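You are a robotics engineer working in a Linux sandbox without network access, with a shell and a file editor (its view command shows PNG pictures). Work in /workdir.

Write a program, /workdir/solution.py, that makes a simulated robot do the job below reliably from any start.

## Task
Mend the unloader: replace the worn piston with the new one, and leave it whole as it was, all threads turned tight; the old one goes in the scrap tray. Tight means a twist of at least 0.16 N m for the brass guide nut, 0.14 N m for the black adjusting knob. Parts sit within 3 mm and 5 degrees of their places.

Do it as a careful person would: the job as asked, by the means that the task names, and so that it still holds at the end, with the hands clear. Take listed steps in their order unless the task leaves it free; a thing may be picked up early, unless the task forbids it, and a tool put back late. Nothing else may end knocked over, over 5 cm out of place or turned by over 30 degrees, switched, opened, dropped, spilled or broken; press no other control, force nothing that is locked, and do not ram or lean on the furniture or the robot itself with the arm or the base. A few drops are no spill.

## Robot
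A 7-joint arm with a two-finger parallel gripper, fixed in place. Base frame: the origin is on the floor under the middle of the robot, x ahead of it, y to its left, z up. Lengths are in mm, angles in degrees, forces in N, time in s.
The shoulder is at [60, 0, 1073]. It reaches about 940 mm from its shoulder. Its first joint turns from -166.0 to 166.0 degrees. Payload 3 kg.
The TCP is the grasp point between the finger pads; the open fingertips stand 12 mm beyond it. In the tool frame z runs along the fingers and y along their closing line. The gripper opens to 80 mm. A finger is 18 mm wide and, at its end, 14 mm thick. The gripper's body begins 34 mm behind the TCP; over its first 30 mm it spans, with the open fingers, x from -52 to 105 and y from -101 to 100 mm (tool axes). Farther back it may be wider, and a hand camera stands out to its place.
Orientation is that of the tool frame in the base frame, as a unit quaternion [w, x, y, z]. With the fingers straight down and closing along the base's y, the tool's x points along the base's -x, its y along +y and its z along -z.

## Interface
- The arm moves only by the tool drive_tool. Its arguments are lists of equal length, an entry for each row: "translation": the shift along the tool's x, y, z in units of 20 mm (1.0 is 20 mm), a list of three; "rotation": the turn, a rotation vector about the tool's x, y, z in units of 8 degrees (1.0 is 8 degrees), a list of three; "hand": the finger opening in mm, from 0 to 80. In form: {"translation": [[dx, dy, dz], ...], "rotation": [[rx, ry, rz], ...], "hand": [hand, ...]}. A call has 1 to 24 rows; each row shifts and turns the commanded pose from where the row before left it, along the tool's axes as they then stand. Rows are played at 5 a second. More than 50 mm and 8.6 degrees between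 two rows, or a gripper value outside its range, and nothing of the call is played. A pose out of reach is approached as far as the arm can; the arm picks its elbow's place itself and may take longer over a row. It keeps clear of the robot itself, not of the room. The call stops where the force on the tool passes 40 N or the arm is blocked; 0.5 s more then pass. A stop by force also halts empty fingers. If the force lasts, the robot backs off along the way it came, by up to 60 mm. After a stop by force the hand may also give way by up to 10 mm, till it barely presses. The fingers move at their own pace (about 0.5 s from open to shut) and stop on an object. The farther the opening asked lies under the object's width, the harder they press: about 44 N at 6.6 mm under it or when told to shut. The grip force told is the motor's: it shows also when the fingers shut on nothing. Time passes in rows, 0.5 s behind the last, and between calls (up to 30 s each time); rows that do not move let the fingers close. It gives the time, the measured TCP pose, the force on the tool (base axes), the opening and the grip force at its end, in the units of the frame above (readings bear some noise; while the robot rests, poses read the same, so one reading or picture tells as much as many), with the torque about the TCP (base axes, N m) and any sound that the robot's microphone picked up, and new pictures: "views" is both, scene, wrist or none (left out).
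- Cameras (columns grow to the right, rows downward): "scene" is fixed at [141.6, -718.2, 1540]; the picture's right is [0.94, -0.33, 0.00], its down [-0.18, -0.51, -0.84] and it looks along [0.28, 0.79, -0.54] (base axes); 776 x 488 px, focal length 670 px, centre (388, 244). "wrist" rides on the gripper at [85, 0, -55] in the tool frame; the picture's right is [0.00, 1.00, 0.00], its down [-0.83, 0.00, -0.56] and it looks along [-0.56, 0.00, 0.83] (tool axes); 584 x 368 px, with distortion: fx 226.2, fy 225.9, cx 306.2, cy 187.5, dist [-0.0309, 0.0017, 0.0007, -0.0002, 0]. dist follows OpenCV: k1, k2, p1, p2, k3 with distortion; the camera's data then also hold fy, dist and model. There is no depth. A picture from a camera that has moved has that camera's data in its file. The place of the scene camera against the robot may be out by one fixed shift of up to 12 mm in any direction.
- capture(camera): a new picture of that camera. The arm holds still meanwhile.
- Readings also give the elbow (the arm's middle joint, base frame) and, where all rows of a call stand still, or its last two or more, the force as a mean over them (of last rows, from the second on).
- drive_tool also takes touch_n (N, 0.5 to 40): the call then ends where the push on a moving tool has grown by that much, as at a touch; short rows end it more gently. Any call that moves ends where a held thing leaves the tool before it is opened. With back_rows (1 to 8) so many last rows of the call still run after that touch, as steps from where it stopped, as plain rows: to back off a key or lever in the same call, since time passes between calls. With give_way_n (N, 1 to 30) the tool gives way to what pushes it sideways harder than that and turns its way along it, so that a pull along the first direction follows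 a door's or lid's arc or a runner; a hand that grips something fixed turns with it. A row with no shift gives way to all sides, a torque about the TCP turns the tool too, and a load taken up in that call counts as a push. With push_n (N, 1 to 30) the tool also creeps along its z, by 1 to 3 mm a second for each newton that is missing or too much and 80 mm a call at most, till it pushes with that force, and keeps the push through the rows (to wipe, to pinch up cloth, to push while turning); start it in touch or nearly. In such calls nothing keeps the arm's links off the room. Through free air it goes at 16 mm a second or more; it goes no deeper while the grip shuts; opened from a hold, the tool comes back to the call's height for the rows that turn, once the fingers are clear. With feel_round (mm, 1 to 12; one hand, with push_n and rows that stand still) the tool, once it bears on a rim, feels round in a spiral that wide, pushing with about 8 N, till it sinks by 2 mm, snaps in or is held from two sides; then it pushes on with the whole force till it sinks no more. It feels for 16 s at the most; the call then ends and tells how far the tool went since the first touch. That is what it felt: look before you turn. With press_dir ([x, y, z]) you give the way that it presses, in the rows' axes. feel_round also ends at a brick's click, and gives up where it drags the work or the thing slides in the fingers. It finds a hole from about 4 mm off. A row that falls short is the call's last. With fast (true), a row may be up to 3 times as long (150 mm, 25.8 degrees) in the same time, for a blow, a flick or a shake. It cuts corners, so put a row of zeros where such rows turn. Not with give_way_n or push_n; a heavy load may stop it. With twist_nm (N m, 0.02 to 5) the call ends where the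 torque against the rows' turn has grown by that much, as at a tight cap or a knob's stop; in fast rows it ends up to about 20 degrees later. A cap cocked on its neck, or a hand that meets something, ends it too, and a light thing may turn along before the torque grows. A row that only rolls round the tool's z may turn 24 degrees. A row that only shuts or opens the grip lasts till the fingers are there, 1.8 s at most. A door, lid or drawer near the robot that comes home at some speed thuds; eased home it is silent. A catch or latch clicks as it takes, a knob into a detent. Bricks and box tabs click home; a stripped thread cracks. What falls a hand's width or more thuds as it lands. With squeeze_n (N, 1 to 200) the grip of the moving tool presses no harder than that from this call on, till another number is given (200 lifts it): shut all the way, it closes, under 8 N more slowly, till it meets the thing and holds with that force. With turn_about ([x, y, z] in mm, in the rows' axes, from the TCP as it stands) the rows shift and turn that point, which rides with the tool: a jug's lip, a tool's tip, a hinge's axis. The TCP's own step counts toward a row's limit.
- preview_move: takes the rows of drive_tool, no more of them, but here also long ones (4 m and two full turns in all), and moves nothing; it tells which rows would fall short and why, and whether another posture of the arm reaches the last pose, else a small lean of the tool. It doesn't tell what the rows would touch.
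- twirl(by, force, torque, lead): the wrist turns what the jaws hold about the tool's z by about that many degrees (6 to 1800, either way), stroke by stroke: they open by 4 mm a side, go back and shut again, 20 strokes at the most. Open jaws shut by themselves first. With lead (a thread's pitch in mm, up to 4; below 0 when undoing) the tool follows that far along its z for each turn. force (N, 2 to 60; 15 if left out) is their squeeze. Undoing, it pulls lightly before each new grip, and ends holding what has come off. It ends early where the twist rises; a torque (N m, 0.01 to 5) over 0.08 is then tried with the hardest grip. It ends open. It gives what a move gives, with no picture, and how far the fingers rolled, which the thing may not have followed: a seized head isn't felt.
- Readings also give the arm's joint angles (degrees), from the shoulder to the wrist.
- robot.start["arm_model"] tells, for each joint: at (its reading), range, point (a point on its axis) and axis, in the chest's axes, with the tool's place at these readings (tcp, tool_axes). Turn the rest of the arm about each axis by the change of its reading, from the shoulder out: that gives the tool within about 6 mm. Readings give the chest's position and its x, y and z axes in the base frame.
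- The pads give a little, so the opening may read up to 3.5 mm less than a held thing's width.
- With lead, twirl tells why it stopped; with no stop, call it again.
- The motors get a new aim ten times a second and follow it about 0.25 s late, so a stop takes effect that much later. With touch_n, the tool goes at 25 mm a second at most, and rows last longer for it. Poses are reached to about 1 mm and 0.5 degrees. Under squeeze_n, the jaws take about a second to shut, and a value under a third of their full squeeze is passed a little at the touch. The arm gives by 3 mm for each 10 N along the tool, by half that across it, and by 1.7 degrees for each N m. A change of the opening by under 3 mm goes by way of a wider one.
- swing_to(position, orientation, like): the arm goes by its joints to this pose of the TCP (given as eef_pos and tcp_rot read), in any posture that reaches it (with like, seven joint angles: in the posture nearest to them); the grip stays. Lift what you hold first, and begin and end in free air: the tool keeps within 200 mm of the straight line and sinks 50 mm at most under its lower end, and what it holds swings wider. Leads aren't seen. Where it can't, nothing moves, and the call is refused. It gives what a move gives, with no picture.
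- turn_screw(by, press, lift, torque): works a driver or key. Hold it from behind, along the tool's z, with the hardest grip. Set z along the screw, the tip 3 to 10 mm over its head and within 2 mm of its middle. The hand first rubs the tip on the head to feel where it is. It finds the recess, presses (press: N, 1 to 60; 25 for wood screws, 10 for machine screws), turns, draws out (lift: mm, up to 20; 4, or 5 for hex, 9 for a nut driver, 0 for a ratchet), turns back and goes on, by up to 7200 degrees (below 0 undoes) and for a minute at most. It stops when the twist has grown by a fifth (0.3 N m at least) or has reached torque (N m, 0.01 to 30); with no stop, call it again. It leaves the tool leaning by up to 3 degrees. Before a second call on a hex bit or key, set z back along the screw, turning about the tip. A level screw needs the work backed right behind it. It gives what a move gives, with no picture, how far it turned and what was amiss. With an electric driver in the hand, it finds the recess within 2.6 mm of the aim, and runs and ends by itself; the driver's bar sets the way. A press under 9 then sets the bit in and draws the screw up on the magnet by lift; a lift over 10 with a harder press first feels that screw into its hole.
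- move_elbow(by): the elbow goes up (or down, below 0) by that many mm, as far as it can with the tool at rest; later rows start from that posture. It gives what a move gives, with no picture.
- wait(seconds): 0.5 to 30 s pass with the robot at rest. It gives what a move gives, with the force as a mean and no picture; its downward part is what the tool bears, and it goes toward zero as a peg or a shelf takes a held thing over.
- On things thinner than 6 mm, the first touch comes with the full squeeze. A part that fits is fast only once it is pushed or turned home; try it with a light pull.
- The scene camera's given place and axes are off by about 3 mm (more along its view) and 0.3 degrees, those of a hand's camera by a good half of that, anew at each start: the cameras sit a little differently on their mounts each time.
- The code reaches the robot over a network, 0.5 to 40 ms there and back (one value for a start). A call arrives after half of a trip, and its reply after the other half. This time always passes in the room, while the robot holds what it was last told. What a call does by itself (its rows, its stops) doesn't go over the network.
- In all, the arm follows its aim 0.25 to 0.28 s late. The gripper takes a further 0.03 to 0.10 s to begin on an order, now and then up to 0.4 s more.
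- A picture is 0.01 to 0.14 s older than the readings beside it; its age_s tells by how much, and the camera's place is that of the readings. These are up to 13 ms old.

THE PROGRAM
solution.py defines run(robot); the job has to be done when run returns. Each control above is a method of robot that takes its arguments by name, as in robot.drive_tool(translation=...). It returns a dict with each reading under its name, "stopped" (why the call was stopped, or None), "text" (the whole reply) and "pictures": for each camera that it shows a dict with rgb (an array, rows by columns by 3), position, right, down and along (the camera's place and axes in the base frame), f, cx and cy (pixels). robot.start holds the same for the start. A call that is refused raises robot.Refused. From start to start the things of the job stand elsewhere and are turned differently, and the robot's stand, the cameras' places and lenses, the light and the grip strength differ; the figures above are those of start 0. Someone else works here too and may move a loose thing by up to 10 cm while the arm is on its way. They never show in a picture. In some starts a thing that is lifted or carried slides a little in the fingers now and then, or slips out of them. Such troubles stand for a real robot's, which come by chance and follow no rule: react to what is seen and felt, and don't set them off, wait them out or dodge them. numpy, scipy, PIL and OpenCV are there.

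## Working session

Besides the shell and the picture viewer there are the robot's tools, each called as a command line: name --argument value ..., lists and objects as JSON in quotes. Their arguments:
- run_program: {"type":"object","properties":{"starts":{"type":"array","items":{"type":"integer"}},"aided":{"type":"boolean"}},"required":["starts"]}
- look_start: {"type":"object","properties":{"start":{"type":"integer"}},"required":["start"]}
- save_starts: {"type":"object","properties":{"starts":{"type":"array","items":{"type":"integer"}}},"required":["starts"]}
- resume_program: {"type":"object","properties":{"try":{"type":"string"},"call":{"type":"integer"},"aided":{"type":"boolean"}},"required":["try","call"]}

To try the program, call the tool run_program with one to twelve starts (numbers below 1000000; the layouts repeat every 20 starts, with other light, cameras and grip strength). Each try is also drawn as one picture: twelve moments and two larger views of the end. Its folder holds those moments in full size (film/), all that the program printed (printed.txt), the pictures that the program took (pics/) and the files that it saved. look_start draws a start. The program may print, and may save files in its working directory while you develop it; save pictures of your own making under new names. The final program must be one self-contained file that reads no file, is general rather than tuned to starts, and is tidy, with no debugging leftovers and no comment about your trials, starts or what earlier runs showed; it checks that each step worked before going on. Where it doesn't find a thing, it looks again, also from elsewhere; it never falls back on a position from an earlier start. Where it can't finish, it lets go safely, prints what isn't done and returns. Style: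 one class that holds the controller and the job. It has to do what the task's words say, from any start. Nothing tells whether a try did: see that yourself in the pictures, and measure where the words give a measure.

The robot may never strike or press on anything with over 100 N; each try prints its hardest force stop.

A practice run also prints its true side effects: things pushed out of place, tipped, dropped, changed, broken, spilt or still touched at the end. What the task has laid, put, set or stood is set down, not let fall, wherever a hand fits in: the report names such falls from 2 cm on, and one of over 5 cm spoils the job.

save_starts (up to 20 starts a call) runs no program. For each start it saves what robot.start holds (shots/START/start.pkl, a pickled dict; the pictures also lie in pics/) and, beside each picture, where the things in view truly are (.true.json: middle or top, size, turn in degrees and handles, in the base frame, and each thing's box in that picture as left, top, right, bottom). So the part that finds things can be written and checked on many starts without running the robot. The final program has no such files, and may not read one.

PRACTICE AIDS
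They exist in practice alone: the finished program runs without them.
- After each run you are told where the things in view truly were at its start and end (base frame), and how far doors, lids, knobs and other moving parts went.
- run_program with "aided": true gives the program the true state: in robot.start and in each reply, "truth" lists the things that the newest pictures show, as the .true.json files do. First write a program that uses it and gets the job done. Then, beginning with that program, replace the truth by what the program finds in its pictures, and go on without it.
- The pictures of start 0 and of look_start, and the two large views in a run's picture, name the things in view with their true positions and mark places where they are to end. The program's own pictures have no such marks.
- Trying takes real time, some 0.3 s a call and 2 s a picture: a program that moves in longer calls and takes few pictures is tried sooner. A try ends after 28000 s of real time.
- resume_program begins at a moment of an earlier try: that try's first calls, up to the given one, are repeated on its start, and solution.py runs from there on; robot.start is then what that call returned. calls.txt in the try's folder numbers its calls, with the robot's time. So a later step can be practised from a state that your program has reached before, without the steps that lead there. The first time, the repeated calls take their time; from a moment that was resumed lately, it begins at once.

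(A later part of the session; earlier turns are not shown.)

View /workdir/pics/m0.png

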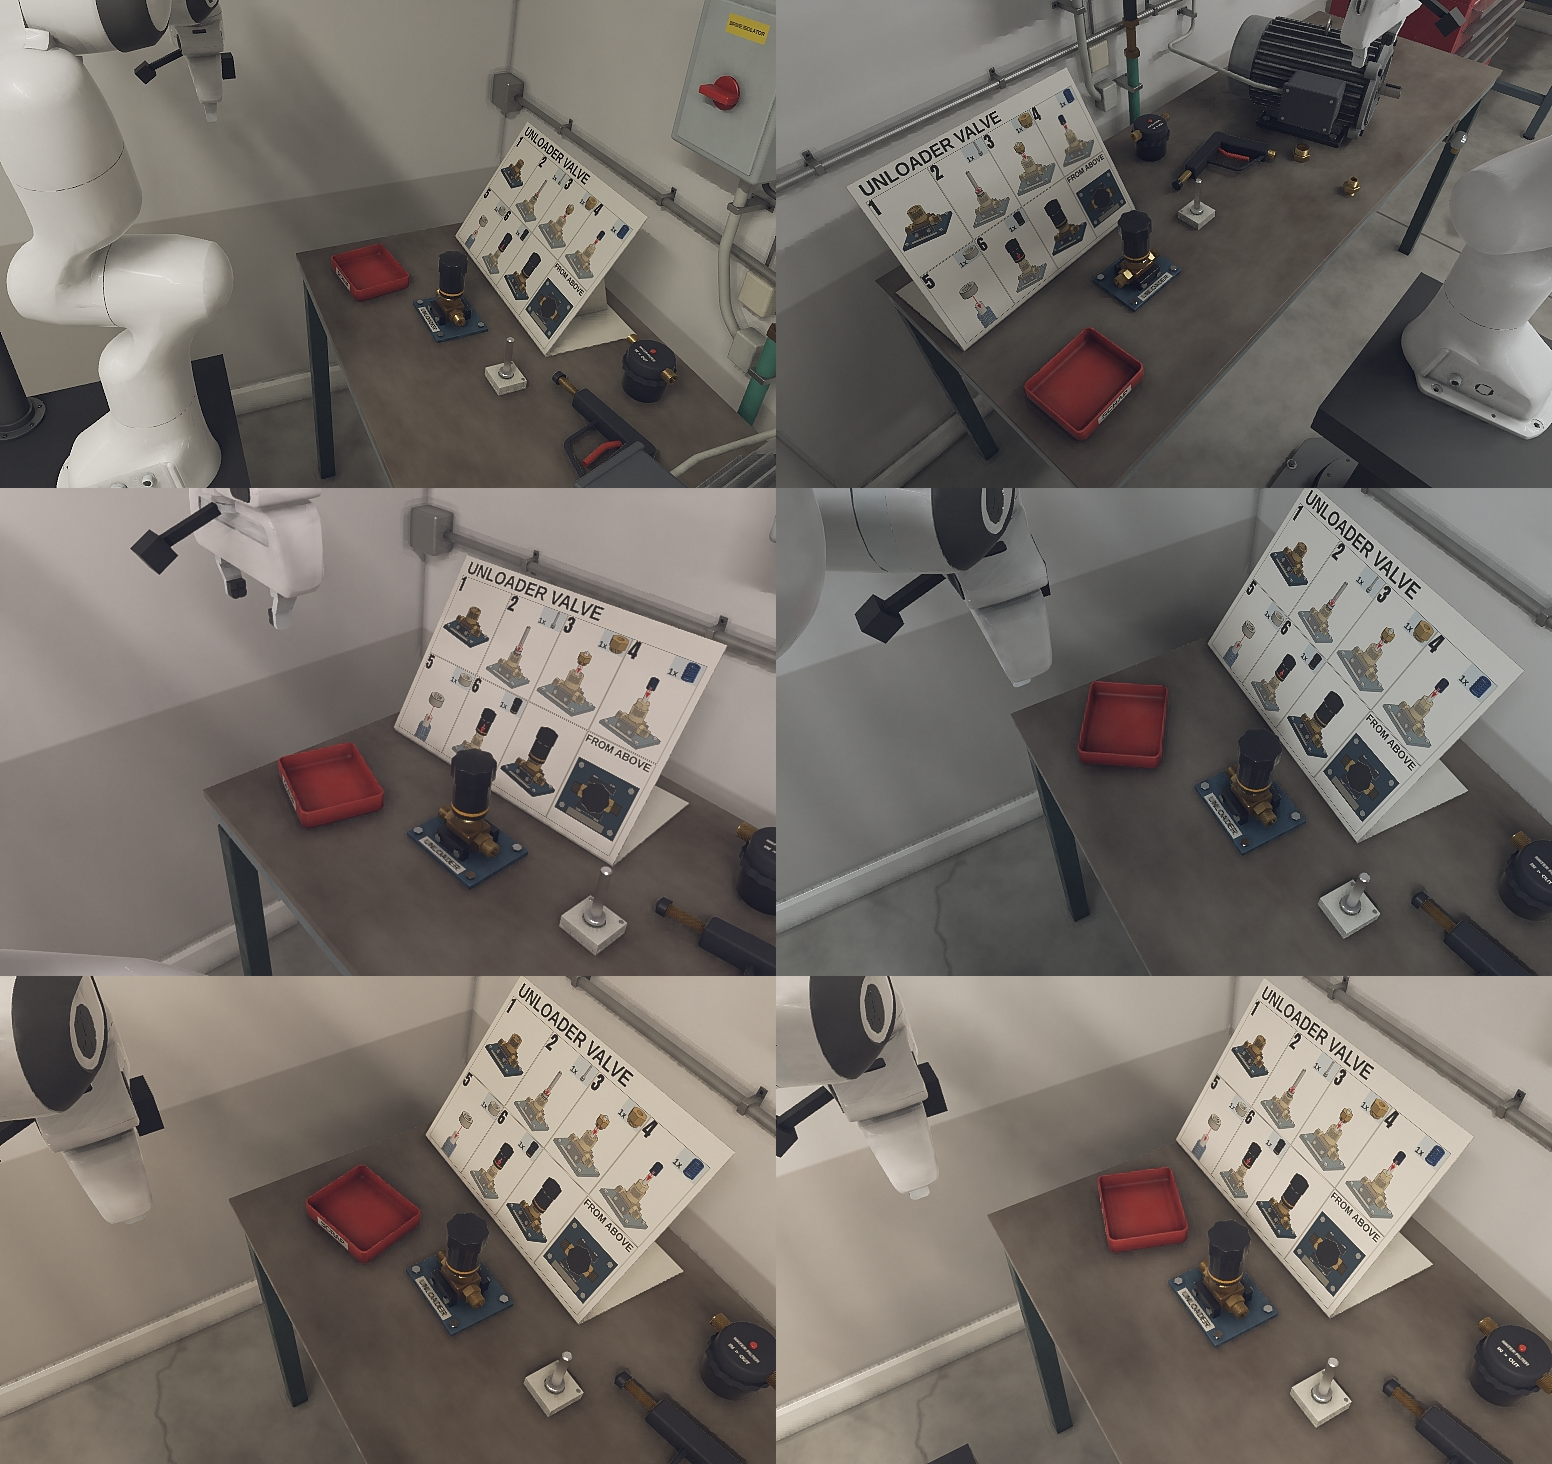

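View /workdir/pics/m1.png

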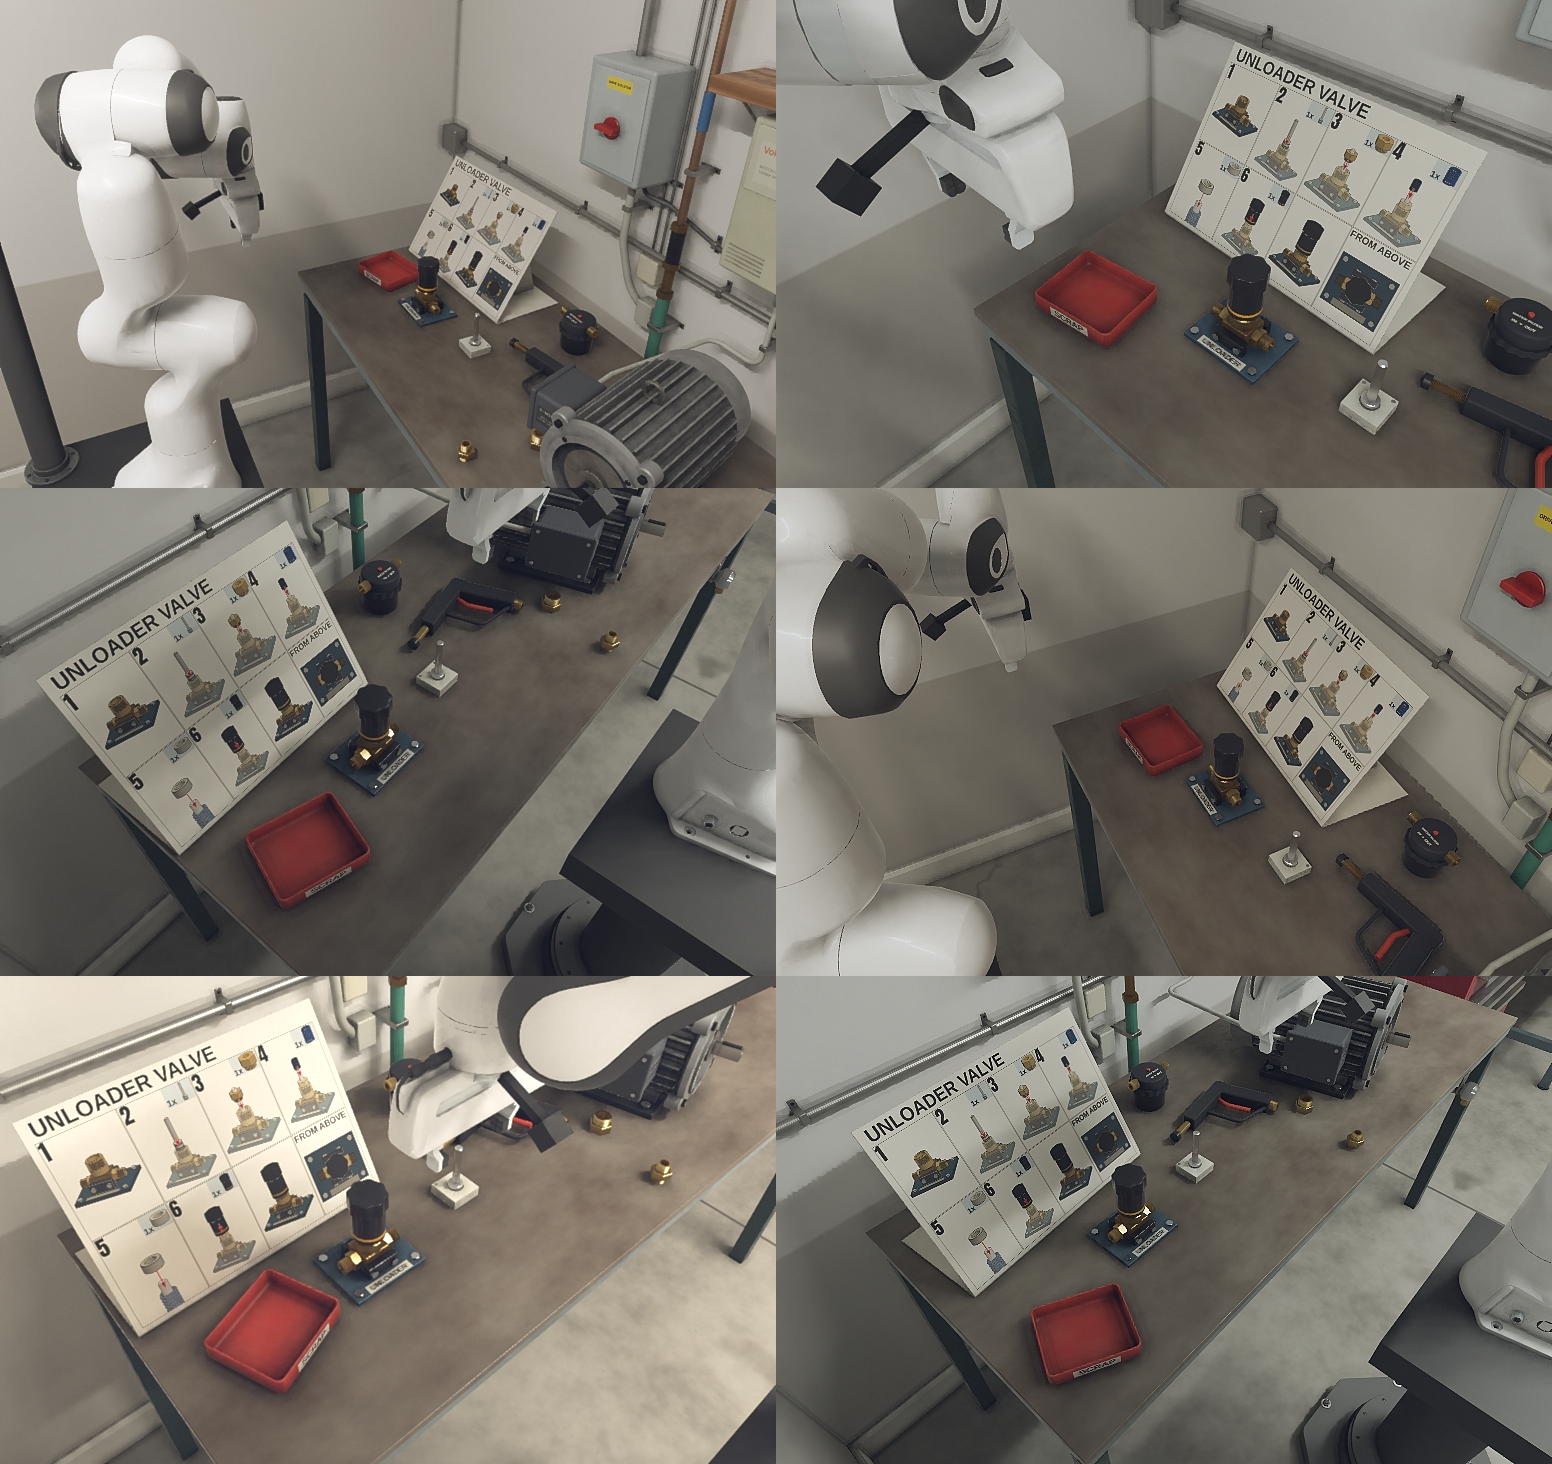

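View /workdir/pics/m2.png

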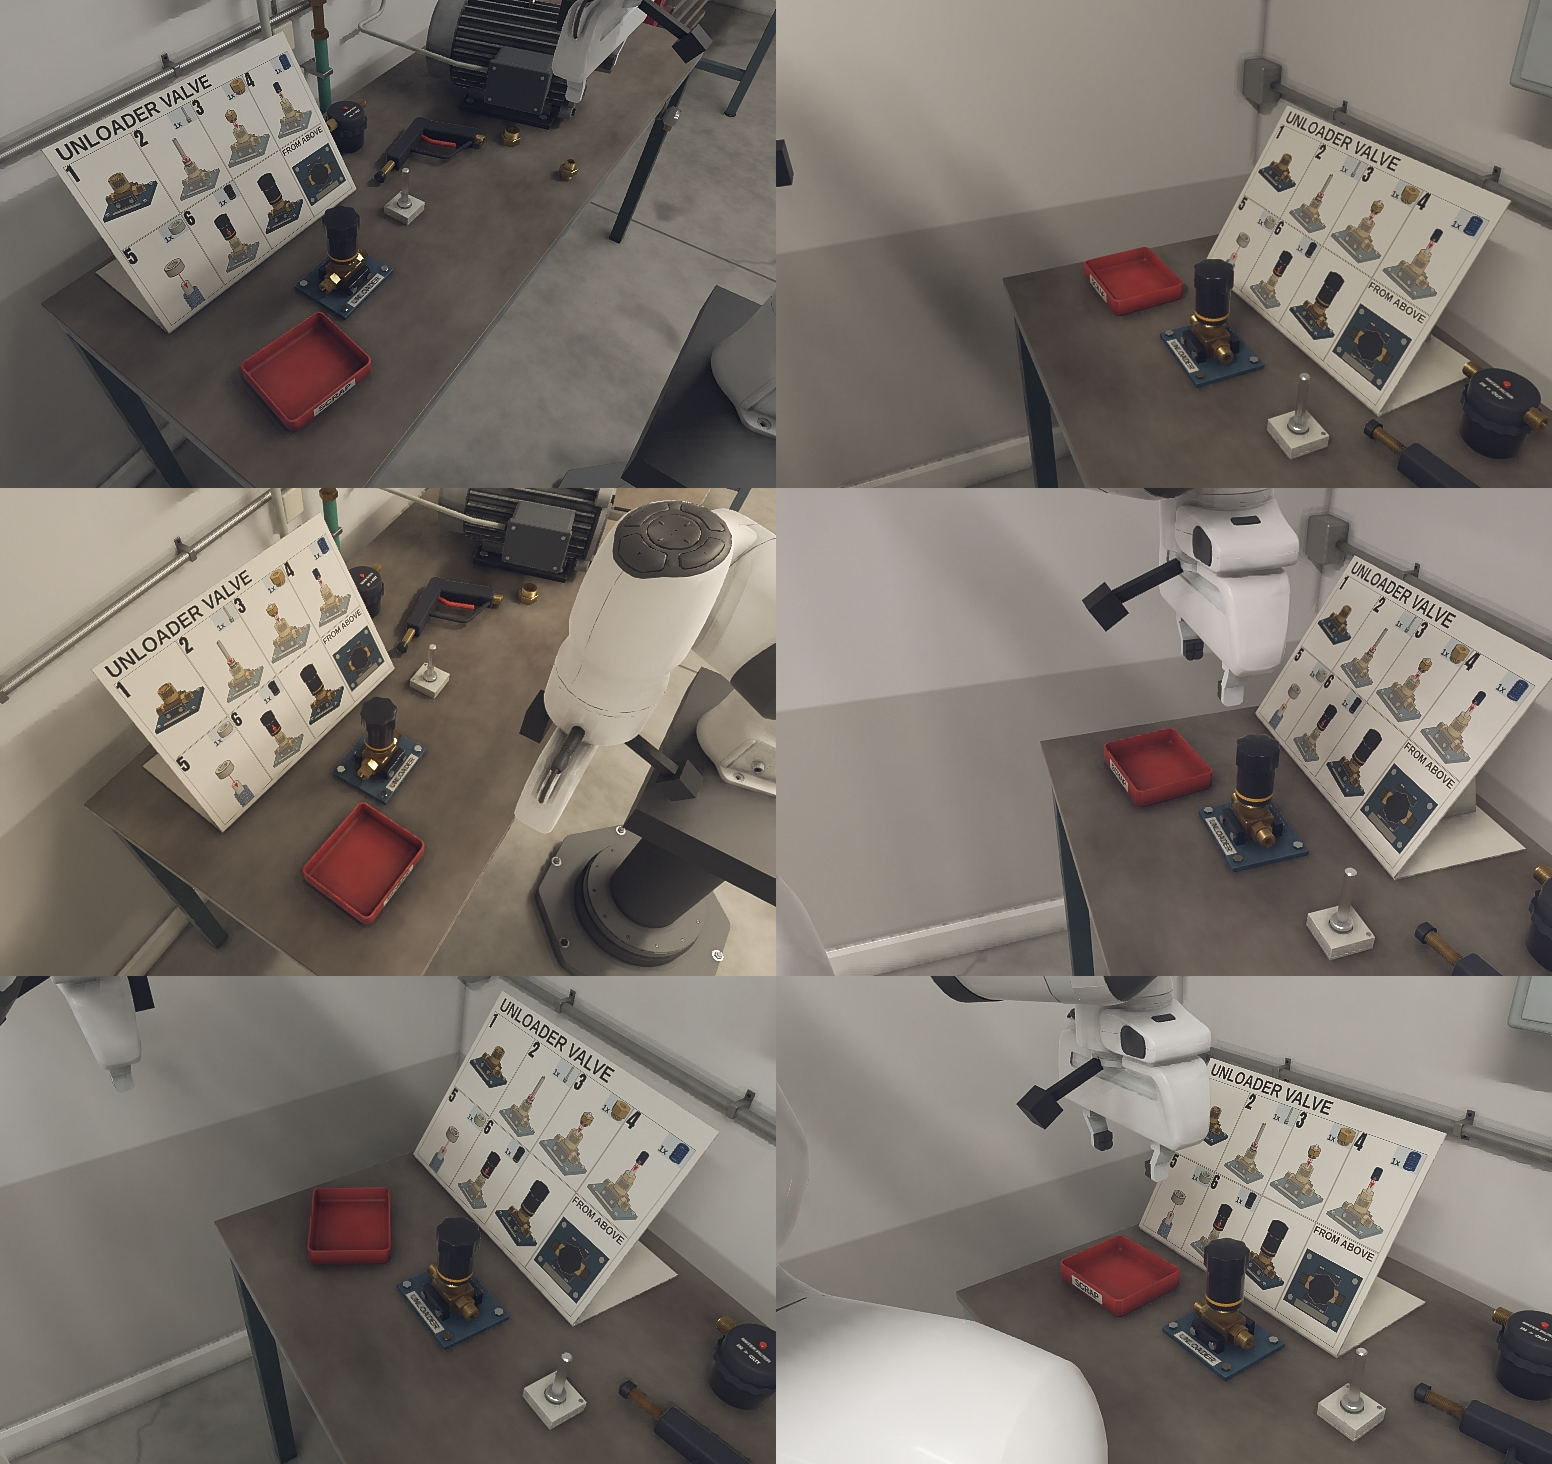

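```bash
cd /workdir && python3 -c "
from PIL import Image
im=Image.open('shots/15/pics/000_scene.png').crop((400,60,776,480)); im=im.resize((im.width*3,im.height*3),Image.LANCZOS); im.save('pics/z.png')
"
```

```text
(no output)
```

View /workdir/pics/z.png

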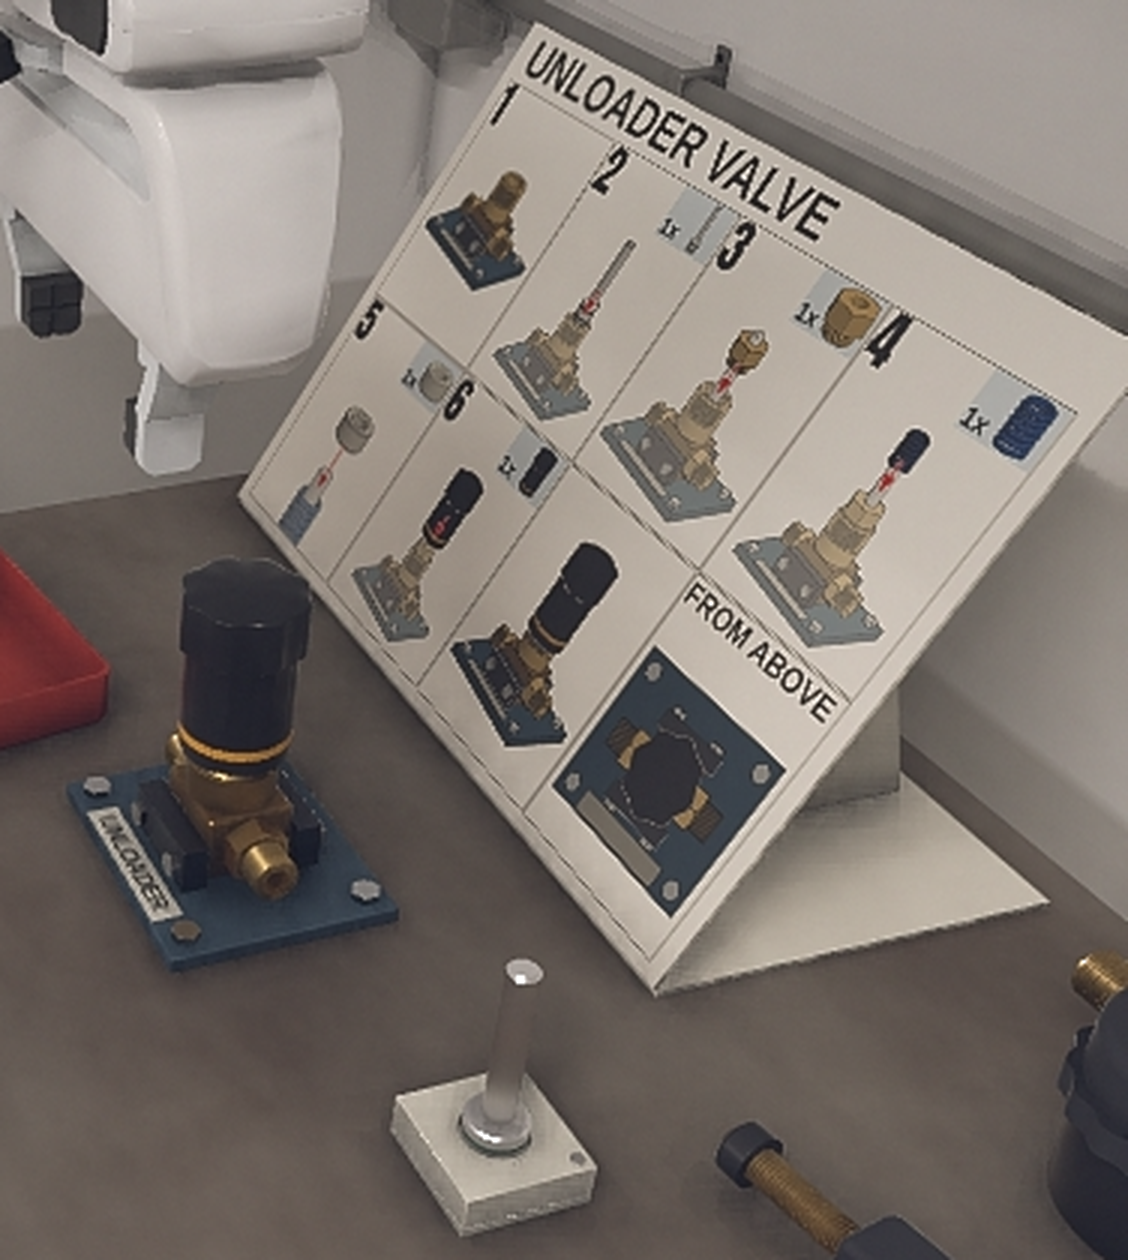

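```bash
mkdir -p /workdir/dev && cd /workdir && cat > dev/lib.py <<'EOF'
import numpy as np, cv2, pickle
from scipy.spatial.transform import Rotation as Rot
np.set_printoptions(suppress=True, precision=2, linewidth=160)

def down(yaw=0.0, tilt=0.0):
    return (Rot.from_euler('z', yaw, degrees=True) * Rot.from_euler('y', 180 + tilt, degrees=True)).as_matrix()

class X:
    def __init__(s, robot):
        s.r = robot; s.last = robot.start; s.T = {}; s.n=0
        s.note(robot.start)
    def note(s, o, tag=None):
        s.last = o
        t = o.get('truth')
        if t:
            if isinstance(t, dict): t = t.get('things', t)
            for th in t: s.T[th['name']] = th
        if tag is not None: s.show(tag)
        return o
    def show(s, tag):
        o = s.last
        R = s.R
        extra = [l for l in o['text'].split('\n') if l.split(':')[0] not in ('time_s','eef_pos','tcp_rot','force','torque','gripper_width','finger_force','joint angles','elbow','chest position','chest axes','pictures','truth')]
        print(f"[{tag}] t={o['time_s']} p={o['eef_pos']} yaw={s.yaw:.1f} lean={np.degrees(R[:2,2])} F={o['force']} T={o['torque']} w={o['gripper_width']} g={o['finger_force']} j7={o['joint angles'][6]} stop={o['stopped']}", ' | '.join(extra))
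    @property
    def p(s): return np.array(s.last['eef_pos'], float)
    @property
    def R(s):
        w, x, y, z = s.last['tcp_rot']; return Rot.from_quat([x, y, z, w]).as_matrix()
    @property
    def yaw(s):
        R = s.R; return np.degrees(np.arctan2(-R[1,0], -R[0,0]))
    def move(s, p=None, R=None, hand=None, step=40.0, tag='move', rest=0, rot=8.0, **kw):
        p0, R0 = s.p, s.R
        p = p0 if p is None else np.array(p, float); R = R0 if R is None else R
        if hand is not None: s.hand = hand
        rv = Rot.from_matrix(R0.T @ R).as_rotvec()
        n = int(max(1, np.ceil(np.linalg.norm(p - p0) / step), np.ceil(np.degrees(np.linalg.norm(rv)) / rot)))
        tr, ro = [], []
        for i in range(n):
            Ri = R0 @ Rot.from_rotvec(rv * i / n).as_matrix()
            tr.append((Ri.T @ (p - p0) / n / 20).tolist()); ro.append((np.degrees(rv) / n / 8).tolist())
        tr += [[0,0,0]]*rest; ro += [[0,0,0]]*rest
        for i in range(0, len(tr), 24):
            o = s.r.drive_tool(translation=tr[i:i+24], rotation=ro[i:i+24], hand=[s.hand] * len(tr[i:i+24]), **kw)
            s.note(o, tag)
            if o['stopped']: break
        return o
    def grip(s, hand, n=3, tag='grip', **kw):
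        s.hand = hand
        return s.note(s.r.drive_tool(translation=[[0,0,0]]*n, rotation=[[0,0,0]]*n, hand=[hand]*n, **kw), tag)
    def snap(s, name, cam='wrist'):
        o = s.r.capture(camera=cam)
        t = o.get('truth')
        if t:
            if isinstance(t, dict): t = t.get('things', t)
            for th in t: s.T[th['name']] = th
        d = dict(o['pictures'][cam]); d['truth'] = t; d['p'] = s.p; d['R'] = s.R; d['w']=s.last['gripper_width']
        pickle.dump(d, open(name + '.pkl', 'wb'))
        print('  snap', name, [(th['name'], th.get('centre'), th.get('size'), th.get('yaw'), th.get('tilt'), th.get('foot_top_z')) for th in (t or []) if any(k in th['name'] for k in ('piston','knob','nut','spring','plate','seat','collar','washer','body'))])
        return o
EOF
cat > dev/e1.py <<'EOF'
def run(robot):
    s = X(robot); s.hand = 80
    print(robot.start['truth'])
    k = np.array(s.T['black adjusting knob']['centre'])
    s.move([k[0]-60, k[1], 1000], down(0)); o=s.snap('a'); print(o.keys(), o['text'])
    s.move([k[0], k[1], 900], down(0)); s.snap('b')
    s.move([k[0], k[1], 900], down(0))
    s.move([k[0]+110, k[1]+160, 930], down(0,-15)); s.snap('c')
    s.move([k[0]+110, k[1]+0, 930], down(0,-15)); s.snap('d')
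    s.move([k[0], k[1], 900], down(0))
    s.move([k[0], k[1], 850], down(0), step=15); s.snap('e')
    s.grip(0, n=8, squeeze_n=15); s.snap('f')
    s.note(robot.wait(seconds=1),'wait')
    s.note(robot.twirl(by=-90, force=30, lead=-2),'twirl'); print(s.last['text']); print(s.last.keys()); s.snap('g'); s.snap('h','scene')
EOF
cat dev/lib.py dev/e1.py > solution.py
```

```text
(no output)
```

run_program --starts '[15]' --aided true

```text
start 15: the program ran to its end; ended at 21 s after 18 calls; force stops 0; side effects: none; picture: runs/003_start15/film.png
truly, at the start (base frame, mm): new piston middle [560.0, 160.0, 772.0], turned -90.0 degrees; black adjusting knob middle [540.0, 350.0, 823.0], turned -90.0 degrees; scrap top [462.0, 520.0, 726.0], turned -83.0 degrees; scrap tray middle [462.0, 520.0, 737.0], turned -83.0 degrees; black spray gun middle [603.0, 13.0, 738.0], turned -80.0 degrees; unloader leaflet middle [767.0, 425.0, 855.0], turned -91.0 degrees
truly, at the end (base frame, mm): new piston middle [560.0, 160.0, 772.0], turned -90.0 degrees; black adjusting knob middle [540.0, 350.0, 824.0], turned 0.0 degrees; scrap top [462.0, 520.0, 726.0], turned -83.0 degrees; scrap tray middle [462.0, 520.0, 737.0], turned -83.0 degrees; unloader leaflet middle [767.0, 425.0, 855.0], turned -91.0 degrees; black filter housing middle [770.0, 66.0, 766.0], turned -90.0 degrees; black spray gun middle [603.0, 13.0, 738.0], turned -80.0 degrees
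knob', [540.0, 350.0, 823.0], [55.0, 55.0, 79.0], -90.0, 0, [784.0, 863.0])]
[move] t=7.6 p=[540.0, 349.1, 900.3] yaw=-0.2 lean=[ 0.11 -0.  ] F=[-0.4, -0.5, 0.0] T=[0.01, 0.01, 0.01] w=80.0 g=0.1 j7=38.2 stop=None joints allow a turn about the tool's z of: [90.0, -280.0]
[move] t=8.9 p=[539.0, 350.1, 848.4] yaw=-0.2 lean=[-0.11  0.  ] F=[0.3, -0.4, 0.2] T=[0.0, 0.0, -0.04] w=80.0 g=0.1 j7=38.8 stop=None joints allow a turn about the tool's z of: [120.0, -280.0]
  snap e [('new piston', [560.0, 160.0, 772.0], [24.0, 24.0, 92.0], -90.0, 0, [726.0, 818.0]), ('black adjusting knob', [540.0, 350.0, 823.0], [55.0, 55.0, 79.0], -90.0, 0, [784.0, 863.0])]
[grip] t=12.3 p=[538.9, 349.9, 848.5] yaw=0.2 lean=[-0.11 -0.  ] F=[-0.4, 0.2, 0.6] T=[-0.03, 0.01, 0.02] w=54.9 g=14.0 j7=38.5 stop=None mean force: [-0.18, -0.35, -0.01] | joints allow a turn about the tool's z of: [120.0, -280.0]
  snap f [('new piston', [560.0, 160.0, 772.0], [24.0, 24.0, 92.0], -90.0, 0, [726.0, 818.0]), ('black adjusting knob', [540.0, 350.0, 823.0], [55.0, 55.0, 79.0], -90.0, 0, [784.0, 863.0])]
[wait] t=13.9 p=[538.9, 349.9, 848.5] yaw=0.2 lean=[-0.11 -0.  ] F=[0.4, -0.2, -0.7] T=[0.01, -0.03, 0.0] w=54.9 g=14.6 j7=38.5 stop=None mean force: [-0.03, 0.01, -0.08]
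[twirl] t=21.4 p=[539.9, 348.8, 849.9] yaw=90.2 lean=[-0.08 -0.08] F=[-0.6, 0.6, -0.1] T=[-0.02, 0.01, 0.0] w=69.8 g=0.1 j7=-43.0 stop=None mean force: [-0.07, -0.13, -0.88] | fingers rolled: -90.0 | strokes: 2
time_s: 21.4
eef_pos: [539.9, 348.8, 849.9]
tcp_rot: [0.001, 0.708, -0.706, 0.0]
force: [-0.6, 0.6, -0.1]
mean force: [-0.07, -0.13, -0.88]
torque: [-0.02, 0.01, 0.0]
gripper_width: 69.8
finger_force: 0.1
joint angles: [14.9, 28.2, 21.2, 117.5, -16.6, 37.2, -43.0]
elbow: [259.6, 87.0, 1315.2]
chest position: [-0.0, 0.0, 1072.9]
chest axes: [[1.0, 0.0, 0.0], [0.0, 1.0, 0.0], [0.0, 0.0, 1.0]]
fingers rolled: -90.0
strokes: 2
dict_keys(['stopped', 'text', 'time_s', 'eef_pos', 'tcp_rot', 'force', 'mean force', 'torque', 'gripper_width', 'finger_force', 'joint angles', 'elbow', 'chest position', 'chest axes', 'fingers rolled', 'strokes', 'truth', 'pictures'])
  snap g [('new piston', [560.0, 160.0, 772.0], [24.0, 24.0, 92.0], -90.0, 0, [726.0, 818.0]), ('black adjusting knob', [540.0, 350.0, 824.0], [55.0, 55.0, 79.0], 0.0, 0, [784.0, 863.0])]
  snap h [('new piston', [560.0, 160.0, 772.0], [24.0, 24.0, 92.0], -90.0, 0, [726.0, 818.0]), ('black adjusting knob', [540.0, 350.0, 824.0], [55.0, 55.0, 79.0], 0.0, 0, [784.0, 863.0])]
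```

```bash
cd /workdir && ls runs/003_start15 runs/003_start15/*/ && cut -c1-260 runs/003_start15/printed.txt | head -40; cat runs/003_start15/calls.txt | cut -c1-200 | head -8
cat > dev/mont.py <<'EOF'
import sys, pickle, numpy as np, cv2, glob, os
def mont(files, out='/workdir/pics/v.png', cols=2, scale=1.3, crop=None):
    ims=[]
    for f in files:
        im = pickle.load(open(f,'rb'))['rgb'][:,:,::-1].copy() if f.endswith('pkl') else cv2.imread(f)
        if crop: im=im[crop[1]:crop[3],crop[0]:crop[2]]
        sc=scale if crop else scale*584/im.shape[1]
        im=cv2.resize(im,None,fx=sc,fy=sc,interpolation=cv2.INTER_CUBIC)
        cv2.putText(im,os.path.basename(f)[:-4],(5,18),0,0.6,(0,255,0),1); ims.append(im)
    h=max(i.shape[0] for i in ims); w=max(i.shape[1] for i in ims)
    M=np.zeros((h*((len(ims)+cols-1)//cols),w*cols,3),np.uint8)
    for k,i in enumerate(ims): M[k//cols*h:k//cols*h+i.shape[0],k%cols*w:k%cols*w+i.shape[1]]=i
    cv2.imwrite(out,M)
if __name__=='__main__':
    d=glob.glob('/workdir/runs/%03d_*'%int(sys.argv[1]))[0]
    kw=eval('dict(%s)'%sys.argv[3]) if len(sys.argv)>3 else {}
    mont([f'{d}/{n}.pkl' for n in sys.argv[2].split(',')],**kw)
EOF
python3 dev/mont.py 3 a,b,c,d,f,g
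```

```text
runs/003_start15:
a.pkl
b.pkl
c.pkl
calls.txt
d.pkl
e.pkl
f.pkl
film
film.png
g.pkl
h.pkl
pics
printed.txt
solution.py

runs/003_start15/film/:
00_0s.png
01_0s.png
02_5s.png
03_5s.png
04_12s.png
05_12s.png
06_21s.png
07_21s.png
08_21s.png
09_21s.png
10_21s.png
11_21s.png

runs/003_start15/pics/:
000_scene.json
000_scene.png
000_wrist.json
000_wrist.png
002_wrist.json
002_wrist.png
004_wrist.json
004_wrist.png
008_wrist.json
008_wrist.png
010_wrist.json
010_wrist.png
013_wrist.json
013_wrist.png
016_wrist.json
016_wrist.png
020_wrist.json
020_wrist.png
021_scene.json
021_scene.png
[{'name': 'new piston', 'centre': [560.0, 160.0, 772.0], 'size': [24.0, 24.0, 92.0], 'yaw': -90.0, 'tilt': 0, 'foot_top_z': [726.0, 818.0]}, {'name': 'black adjusting knob', 'centre': [540.0, 350.0, 823.0], 'size': [55.0, 55.0, 79.0], 'yaw': -90.0, 'tilt': 0, 
[move] t=1.4 p=[480.0, 352.1, 999.1] yaw=-0.0 lean=[-0.11 -0.23] F=[-0.1, -0.4, 0.1] T=[0.02, 0.01, 0.01] w=80.0 g=0.1 j7=40.6 stop=None joints allow a turn about the tool's z of: [80.0, -250.0]
  snap a [('new piston', [560.0, 160.0, 772.0], [24.0, 24.0, 92.0], -90.0, 0, [726.0, 818.0]), ('black adjusting knob', [540.0, 350.0, 823.0], [55.0, 55.0, 79.0], -90.0, 0, [784.0, 863.0])]
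dict_keys(['stopped', 'text', 'taken', 'truth', 'pictures']) taken
[move] t=2.7 p=[541.1, 348.2, 901.0] yaw=-0.0 lean=[0. 0.] F=[0.1, -0.1, 0.0] T=[0.02, 0.02, -0.01] w=80.0 g=0.2 j7=37.6 stop=None joints allow a turn about the tool's z of: [90.0, -280.0]
  snap b [('new piston', [560.0, 160.0, 772.0], [24.0, 24.0, 92.0], -90.0, 0, [726.0, 818.0]), ('black adjusting knob', [540.0, 350.0, 823.0], [55.0, 55.0, 79.0], -90.0, 0, [784.0, 863.0])]
[move] t=3.5 p=[539.4, 350.1, 900.4] yaw=-0.0 lean=[0. 0.] F=[-0.1, -0.2, -0.1] T=[-0.02, 0.0, -0.02] w=80.0 g=0.0 j7=37.9 stop=None joints allow a turn about the tool's z of: [90.0, -280.0]
[move] t=5.0 p=[651.3, 508.6, 930.8] yaw=-0.4 lean=[14.65 -0.04] F=[0.0, 0.2, 0.6] T=[0.09, 0.02, -0.04] w=80.0 g=0.1 j7=50.4 stop=None joints allow a turn about the tool's z of: [90.0, -270.0]
  snap c [('new piston', [560.0, 160.0, 772.0], [24.0, 24.0, 92.0], -90.0, 0, [726.0, 818.0]), ('black adjusting knob', [540.0, 350.0, 823.0], [55.0, 55.0, 79.0], -90.0, 0, [784.0, 863.0])]
[move] t=6.4 p=[649.8, 352.6, 930.2] yaw=0.4 lean=[15.11  0.4 ] F=[0.0, -0.3, -0.2] T=[-0.05, -0.03, -0.03] w=80.0 g=0.0 j7=41.2 stop=None joints allow a turn about the tool's z of: [120.0, -270.0]
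  snap d [('new piston', [560.0, 160.0, 772.0], [24.0, 24.0, 92.0], -90.0, 0, [726.0, 818.0]), ('black adjusting knob', [540.0, 350.0, 823.0], [55.0, 55.0, 79.0], -90.0, 0, [784.0, 863.0])]
[move] t=7.6 p=[540.0, 349.1, 900.3] yaw=-0.2 lean=[ 0.11 -0.  ] F=[-0.4, -0.5, 0.0] T=[0.01, 0.01, 0.01] w=80.0 g=0.1 j7=38.2 stop=None joints allow a turn about the tool's z of: [90.0, -280.0]
[move] t=8.9 p=[539.0, 350.1, 848.4] yaw=-0.2 lean=[-0.11  0.  ] F=[0.3, -0.4, 0.2] T=[0.0, 0.0, -0.04] w=80.0 g=0.1 j7=38.8 stop=None joints allow a turn about the tool's z of: [120.0, -280.0]
  snap e [('new piston', [560.0, 160.0, 772.0], [24.0, 24.0, 92.0], -90.0, 0, [726.0, 818.0]), ('black adjusting knob', [540.0, 350.0, 823.0], [55.0, 55.0, 79.0], -90.0, 0, [784.0, 863.0])]
[grip] t=12.3 p=[538.9, 349.9, 848.5] yaw=0.2 lean=[-0.11 -0.  ] F=[-0.4, 0.2, 0.6] T=[-0.03, 0.01, 0.02] w=54.9 g=14.0 j7=38.5 stop=None mean force: [-0.18, -0.35, -0.01] | joints allow a turn about the tool's z of: [120.0, -280.0]
  snap f [('new piston', [560.0, 160.0, 772.0], [24.0, 24.0, 92.0], -90.0, 0, [726.0, 818.0]), ('black adjusting knob', [540.0, 350.0, 823.0], [55.0, 55.0, 79.0], -90.0, 0, [784.0, 863.0])]
[wait] t=13.9 p=[538.9, 349.9, 848.5] yaw=0.2 lean=[-0.11 -0.  ] F=[0.4, -0.2, -0.7] T=[0.01, -0.03, 0.0] w=54.9 g=14.6 j7=38.5 stop=None mean force: [-0.03, 0.01, -0.08]
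[twirl] t=21.4 p=[539.9, 348.8, 849.9] yaw=90.2 lean=[-0.08 -0.08] F=[-0.6, 0.6, -0.1] T=[-0.02, 0.01, 0.0] w=69.8 g=0.1 j7=-43.0 stop=None mean force: [-0.07, -0.13, -0.88] | fingers rolled: -90.0 | strokes: 2
time_s: 21.4
eef_pos: [539.9, 348.8, 849.9]
tcp_rot: [0.001, 0.708, -0.706, 0.0]
force: [-0.6, 0.6, -0.1]
mean force: [-0.07, -0.13, -0.88]
torque: [-0.02, 0.01, 0.0]
gripper_width: 69.8
finger_force: 0.1
joint angles: [14.9, 28.2, 21.2, 117.5, -16.6, 37.2, -43.0]
elbow: [259.6, 87.0, 1315.2]
chest position: [-0.0, 0.0, 1072.9]
chest axes: [[1.0, 0.0, 0.0], [0.0, 1.0, 0.0], [0.0, 0.0, 1.0]]
fingers rolled: -90.0
strokes: 2
dict_keys(['stopped', 'text', 'time_s', 'eef_pos', 'tcp_rot', 'force', 'mean force', 'torque', 'gripper_width', 'finger_force', 'joint angles', 'elbow', 'chest position', 'chest axes', 'fingers rolled', 'strokes', 'truth', 'pictures'])
  snap g [('new piston', [560.0, 160.0, 772.0], [24.0, 24.0, 92.0], -90.0, 0, [726.0, 818.0]), ('black adjusting knob', [540.0, 350.0, 824.0], [55.0, 55.0, 79.0], 0.0, 0, [784.0, 863.0])]
  snap h [('new piston', [560.0, 160.0, 772.0], [24.0, 24.0, 92.0], -90.0, 0, [726.0, 818.0]), ('black adjusting knob', [540.0, 350.0, 824.0], [55.0, 55.0, 79.0], 0.0, 0, [784.0, 863.0])]
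1 1.4 s drive_tool
2 1.4 s capture
3 2.7 s drive_tool
4 2.7 s capture
5 3.5 s drive_tool
6 5.0 s drive_tool
7 5.0 s capture
8 6.4 s drive_tool
```

View /workdir/pics/v.png

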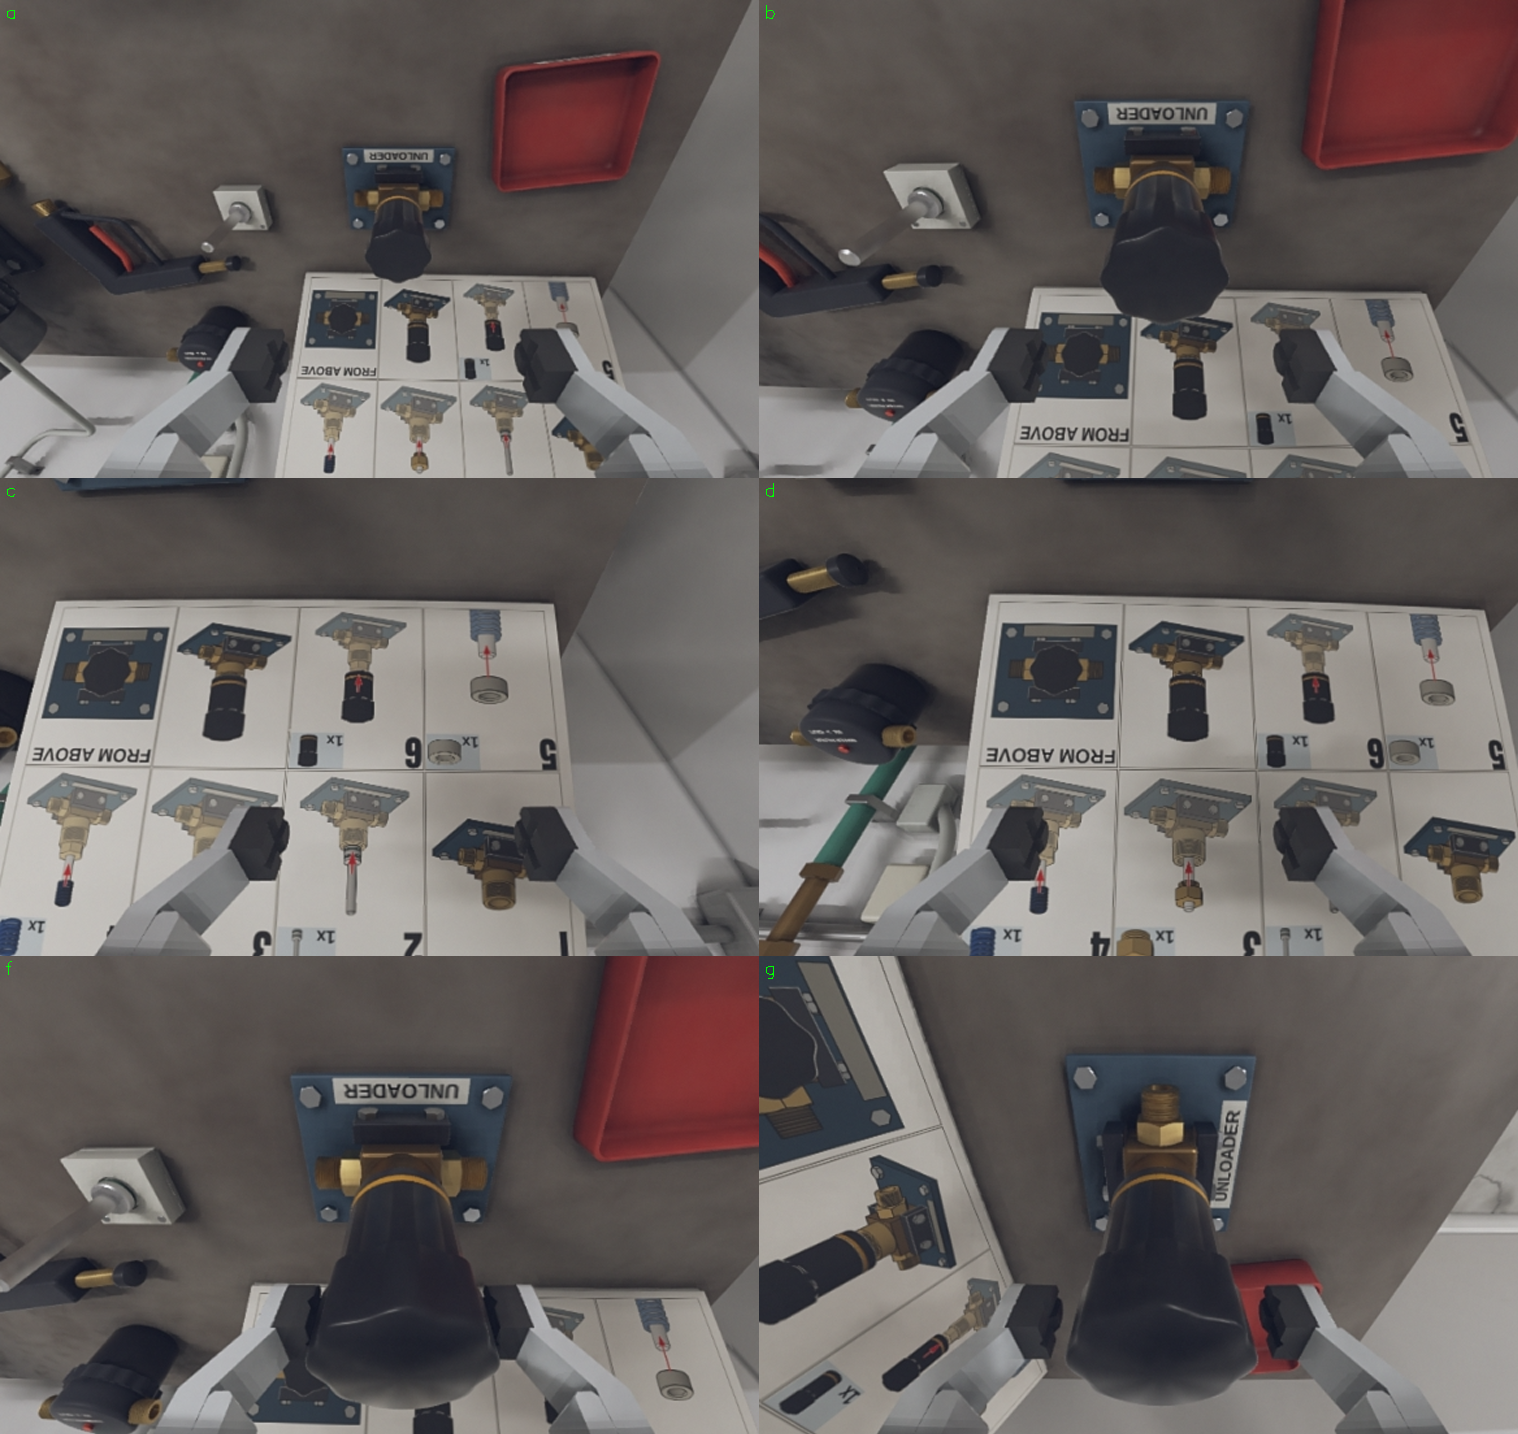

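```bash
cd /workdir && sed -i "s/'pictures','truth')\]/'pictures','truth',\"joints allow a turn about the tool's z of\")]/" dev/lib.py && cat > dev/e2.py <<'EOF'
def run(robot):
    s = X(robot); s.hand = 80
    k = np.array(s.T['black adjusting knob']['centre'])
    p0=s.p
    tgt=np.array([k[0], k[1], 900])
    s.move(tgt, down(0))
    cmd=tgt.copy()
    def d(v,n=1,rest=0):
        nonlocal cmd
        v=np.array(v,float); cmd=cmd+v
        t=[(down(0).T@v/20/n).tolist()]*n+[[0,0,0]]*rest
        o=robot.drive_tool(translation=t,rotation=[[0,0,0]]*len(t),hand=[80]*len(t)); s.note(o)
        print(v,n,'err',s.p-cmd, 'yaw %.2f'%s.yaw, np.degrees(s.R[:2,2]), o.get('mean force'))
    d([0,0,0],3); d([0,0,0],10)
    for i in range(4): d([0.3,0,0])
    for i in range(4): d([-0.3,0,0])
    for i in range(4): d([0,0.3,0])
    for i in range(4): d([0,-0.3,0])
    d([0,0,20],2); d([0,0,-20],2); d([0,0,20],10); d([0,0,-20],10)
    d([0,0,60],10); 
    for i in range(6): d([0,0,-10],3)
    d([-100,0,0],5); d([100,0,0],5); d([0,-100,0],5); d([0,100,0],5); d([0,0,0],5)
    d([-100,0,0],5); d([100,0,0],5); d([0,-100,0],5); d([0,100,0],5); d([0,0,0],5)
    for i in range(4):
        o=robot.drive_tool(translation=[[0,0,0]]*2,rotation=[[0,0,-22.5/8]]*2,hand=[80]*2); s.note(o); print('roll',s.p-cmd, 'yaw %.2f'%s.yaw, np.degrees(s.R[:2,2]))
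    for i in range(4):
        o=robot.drive_tool(translation=[[0,0,0]]*2,rotation=[[0,0,22.5/8]]*2,hand=[80]*2); s.note(o); print('roll',s.p-cmd, 'yaw %.2f'%s.yaw, np.degrees(s.R[:2,2]))
EOF
cat dev/lib.py dev/e2.py > solution.py
```

```text
(no output)
```

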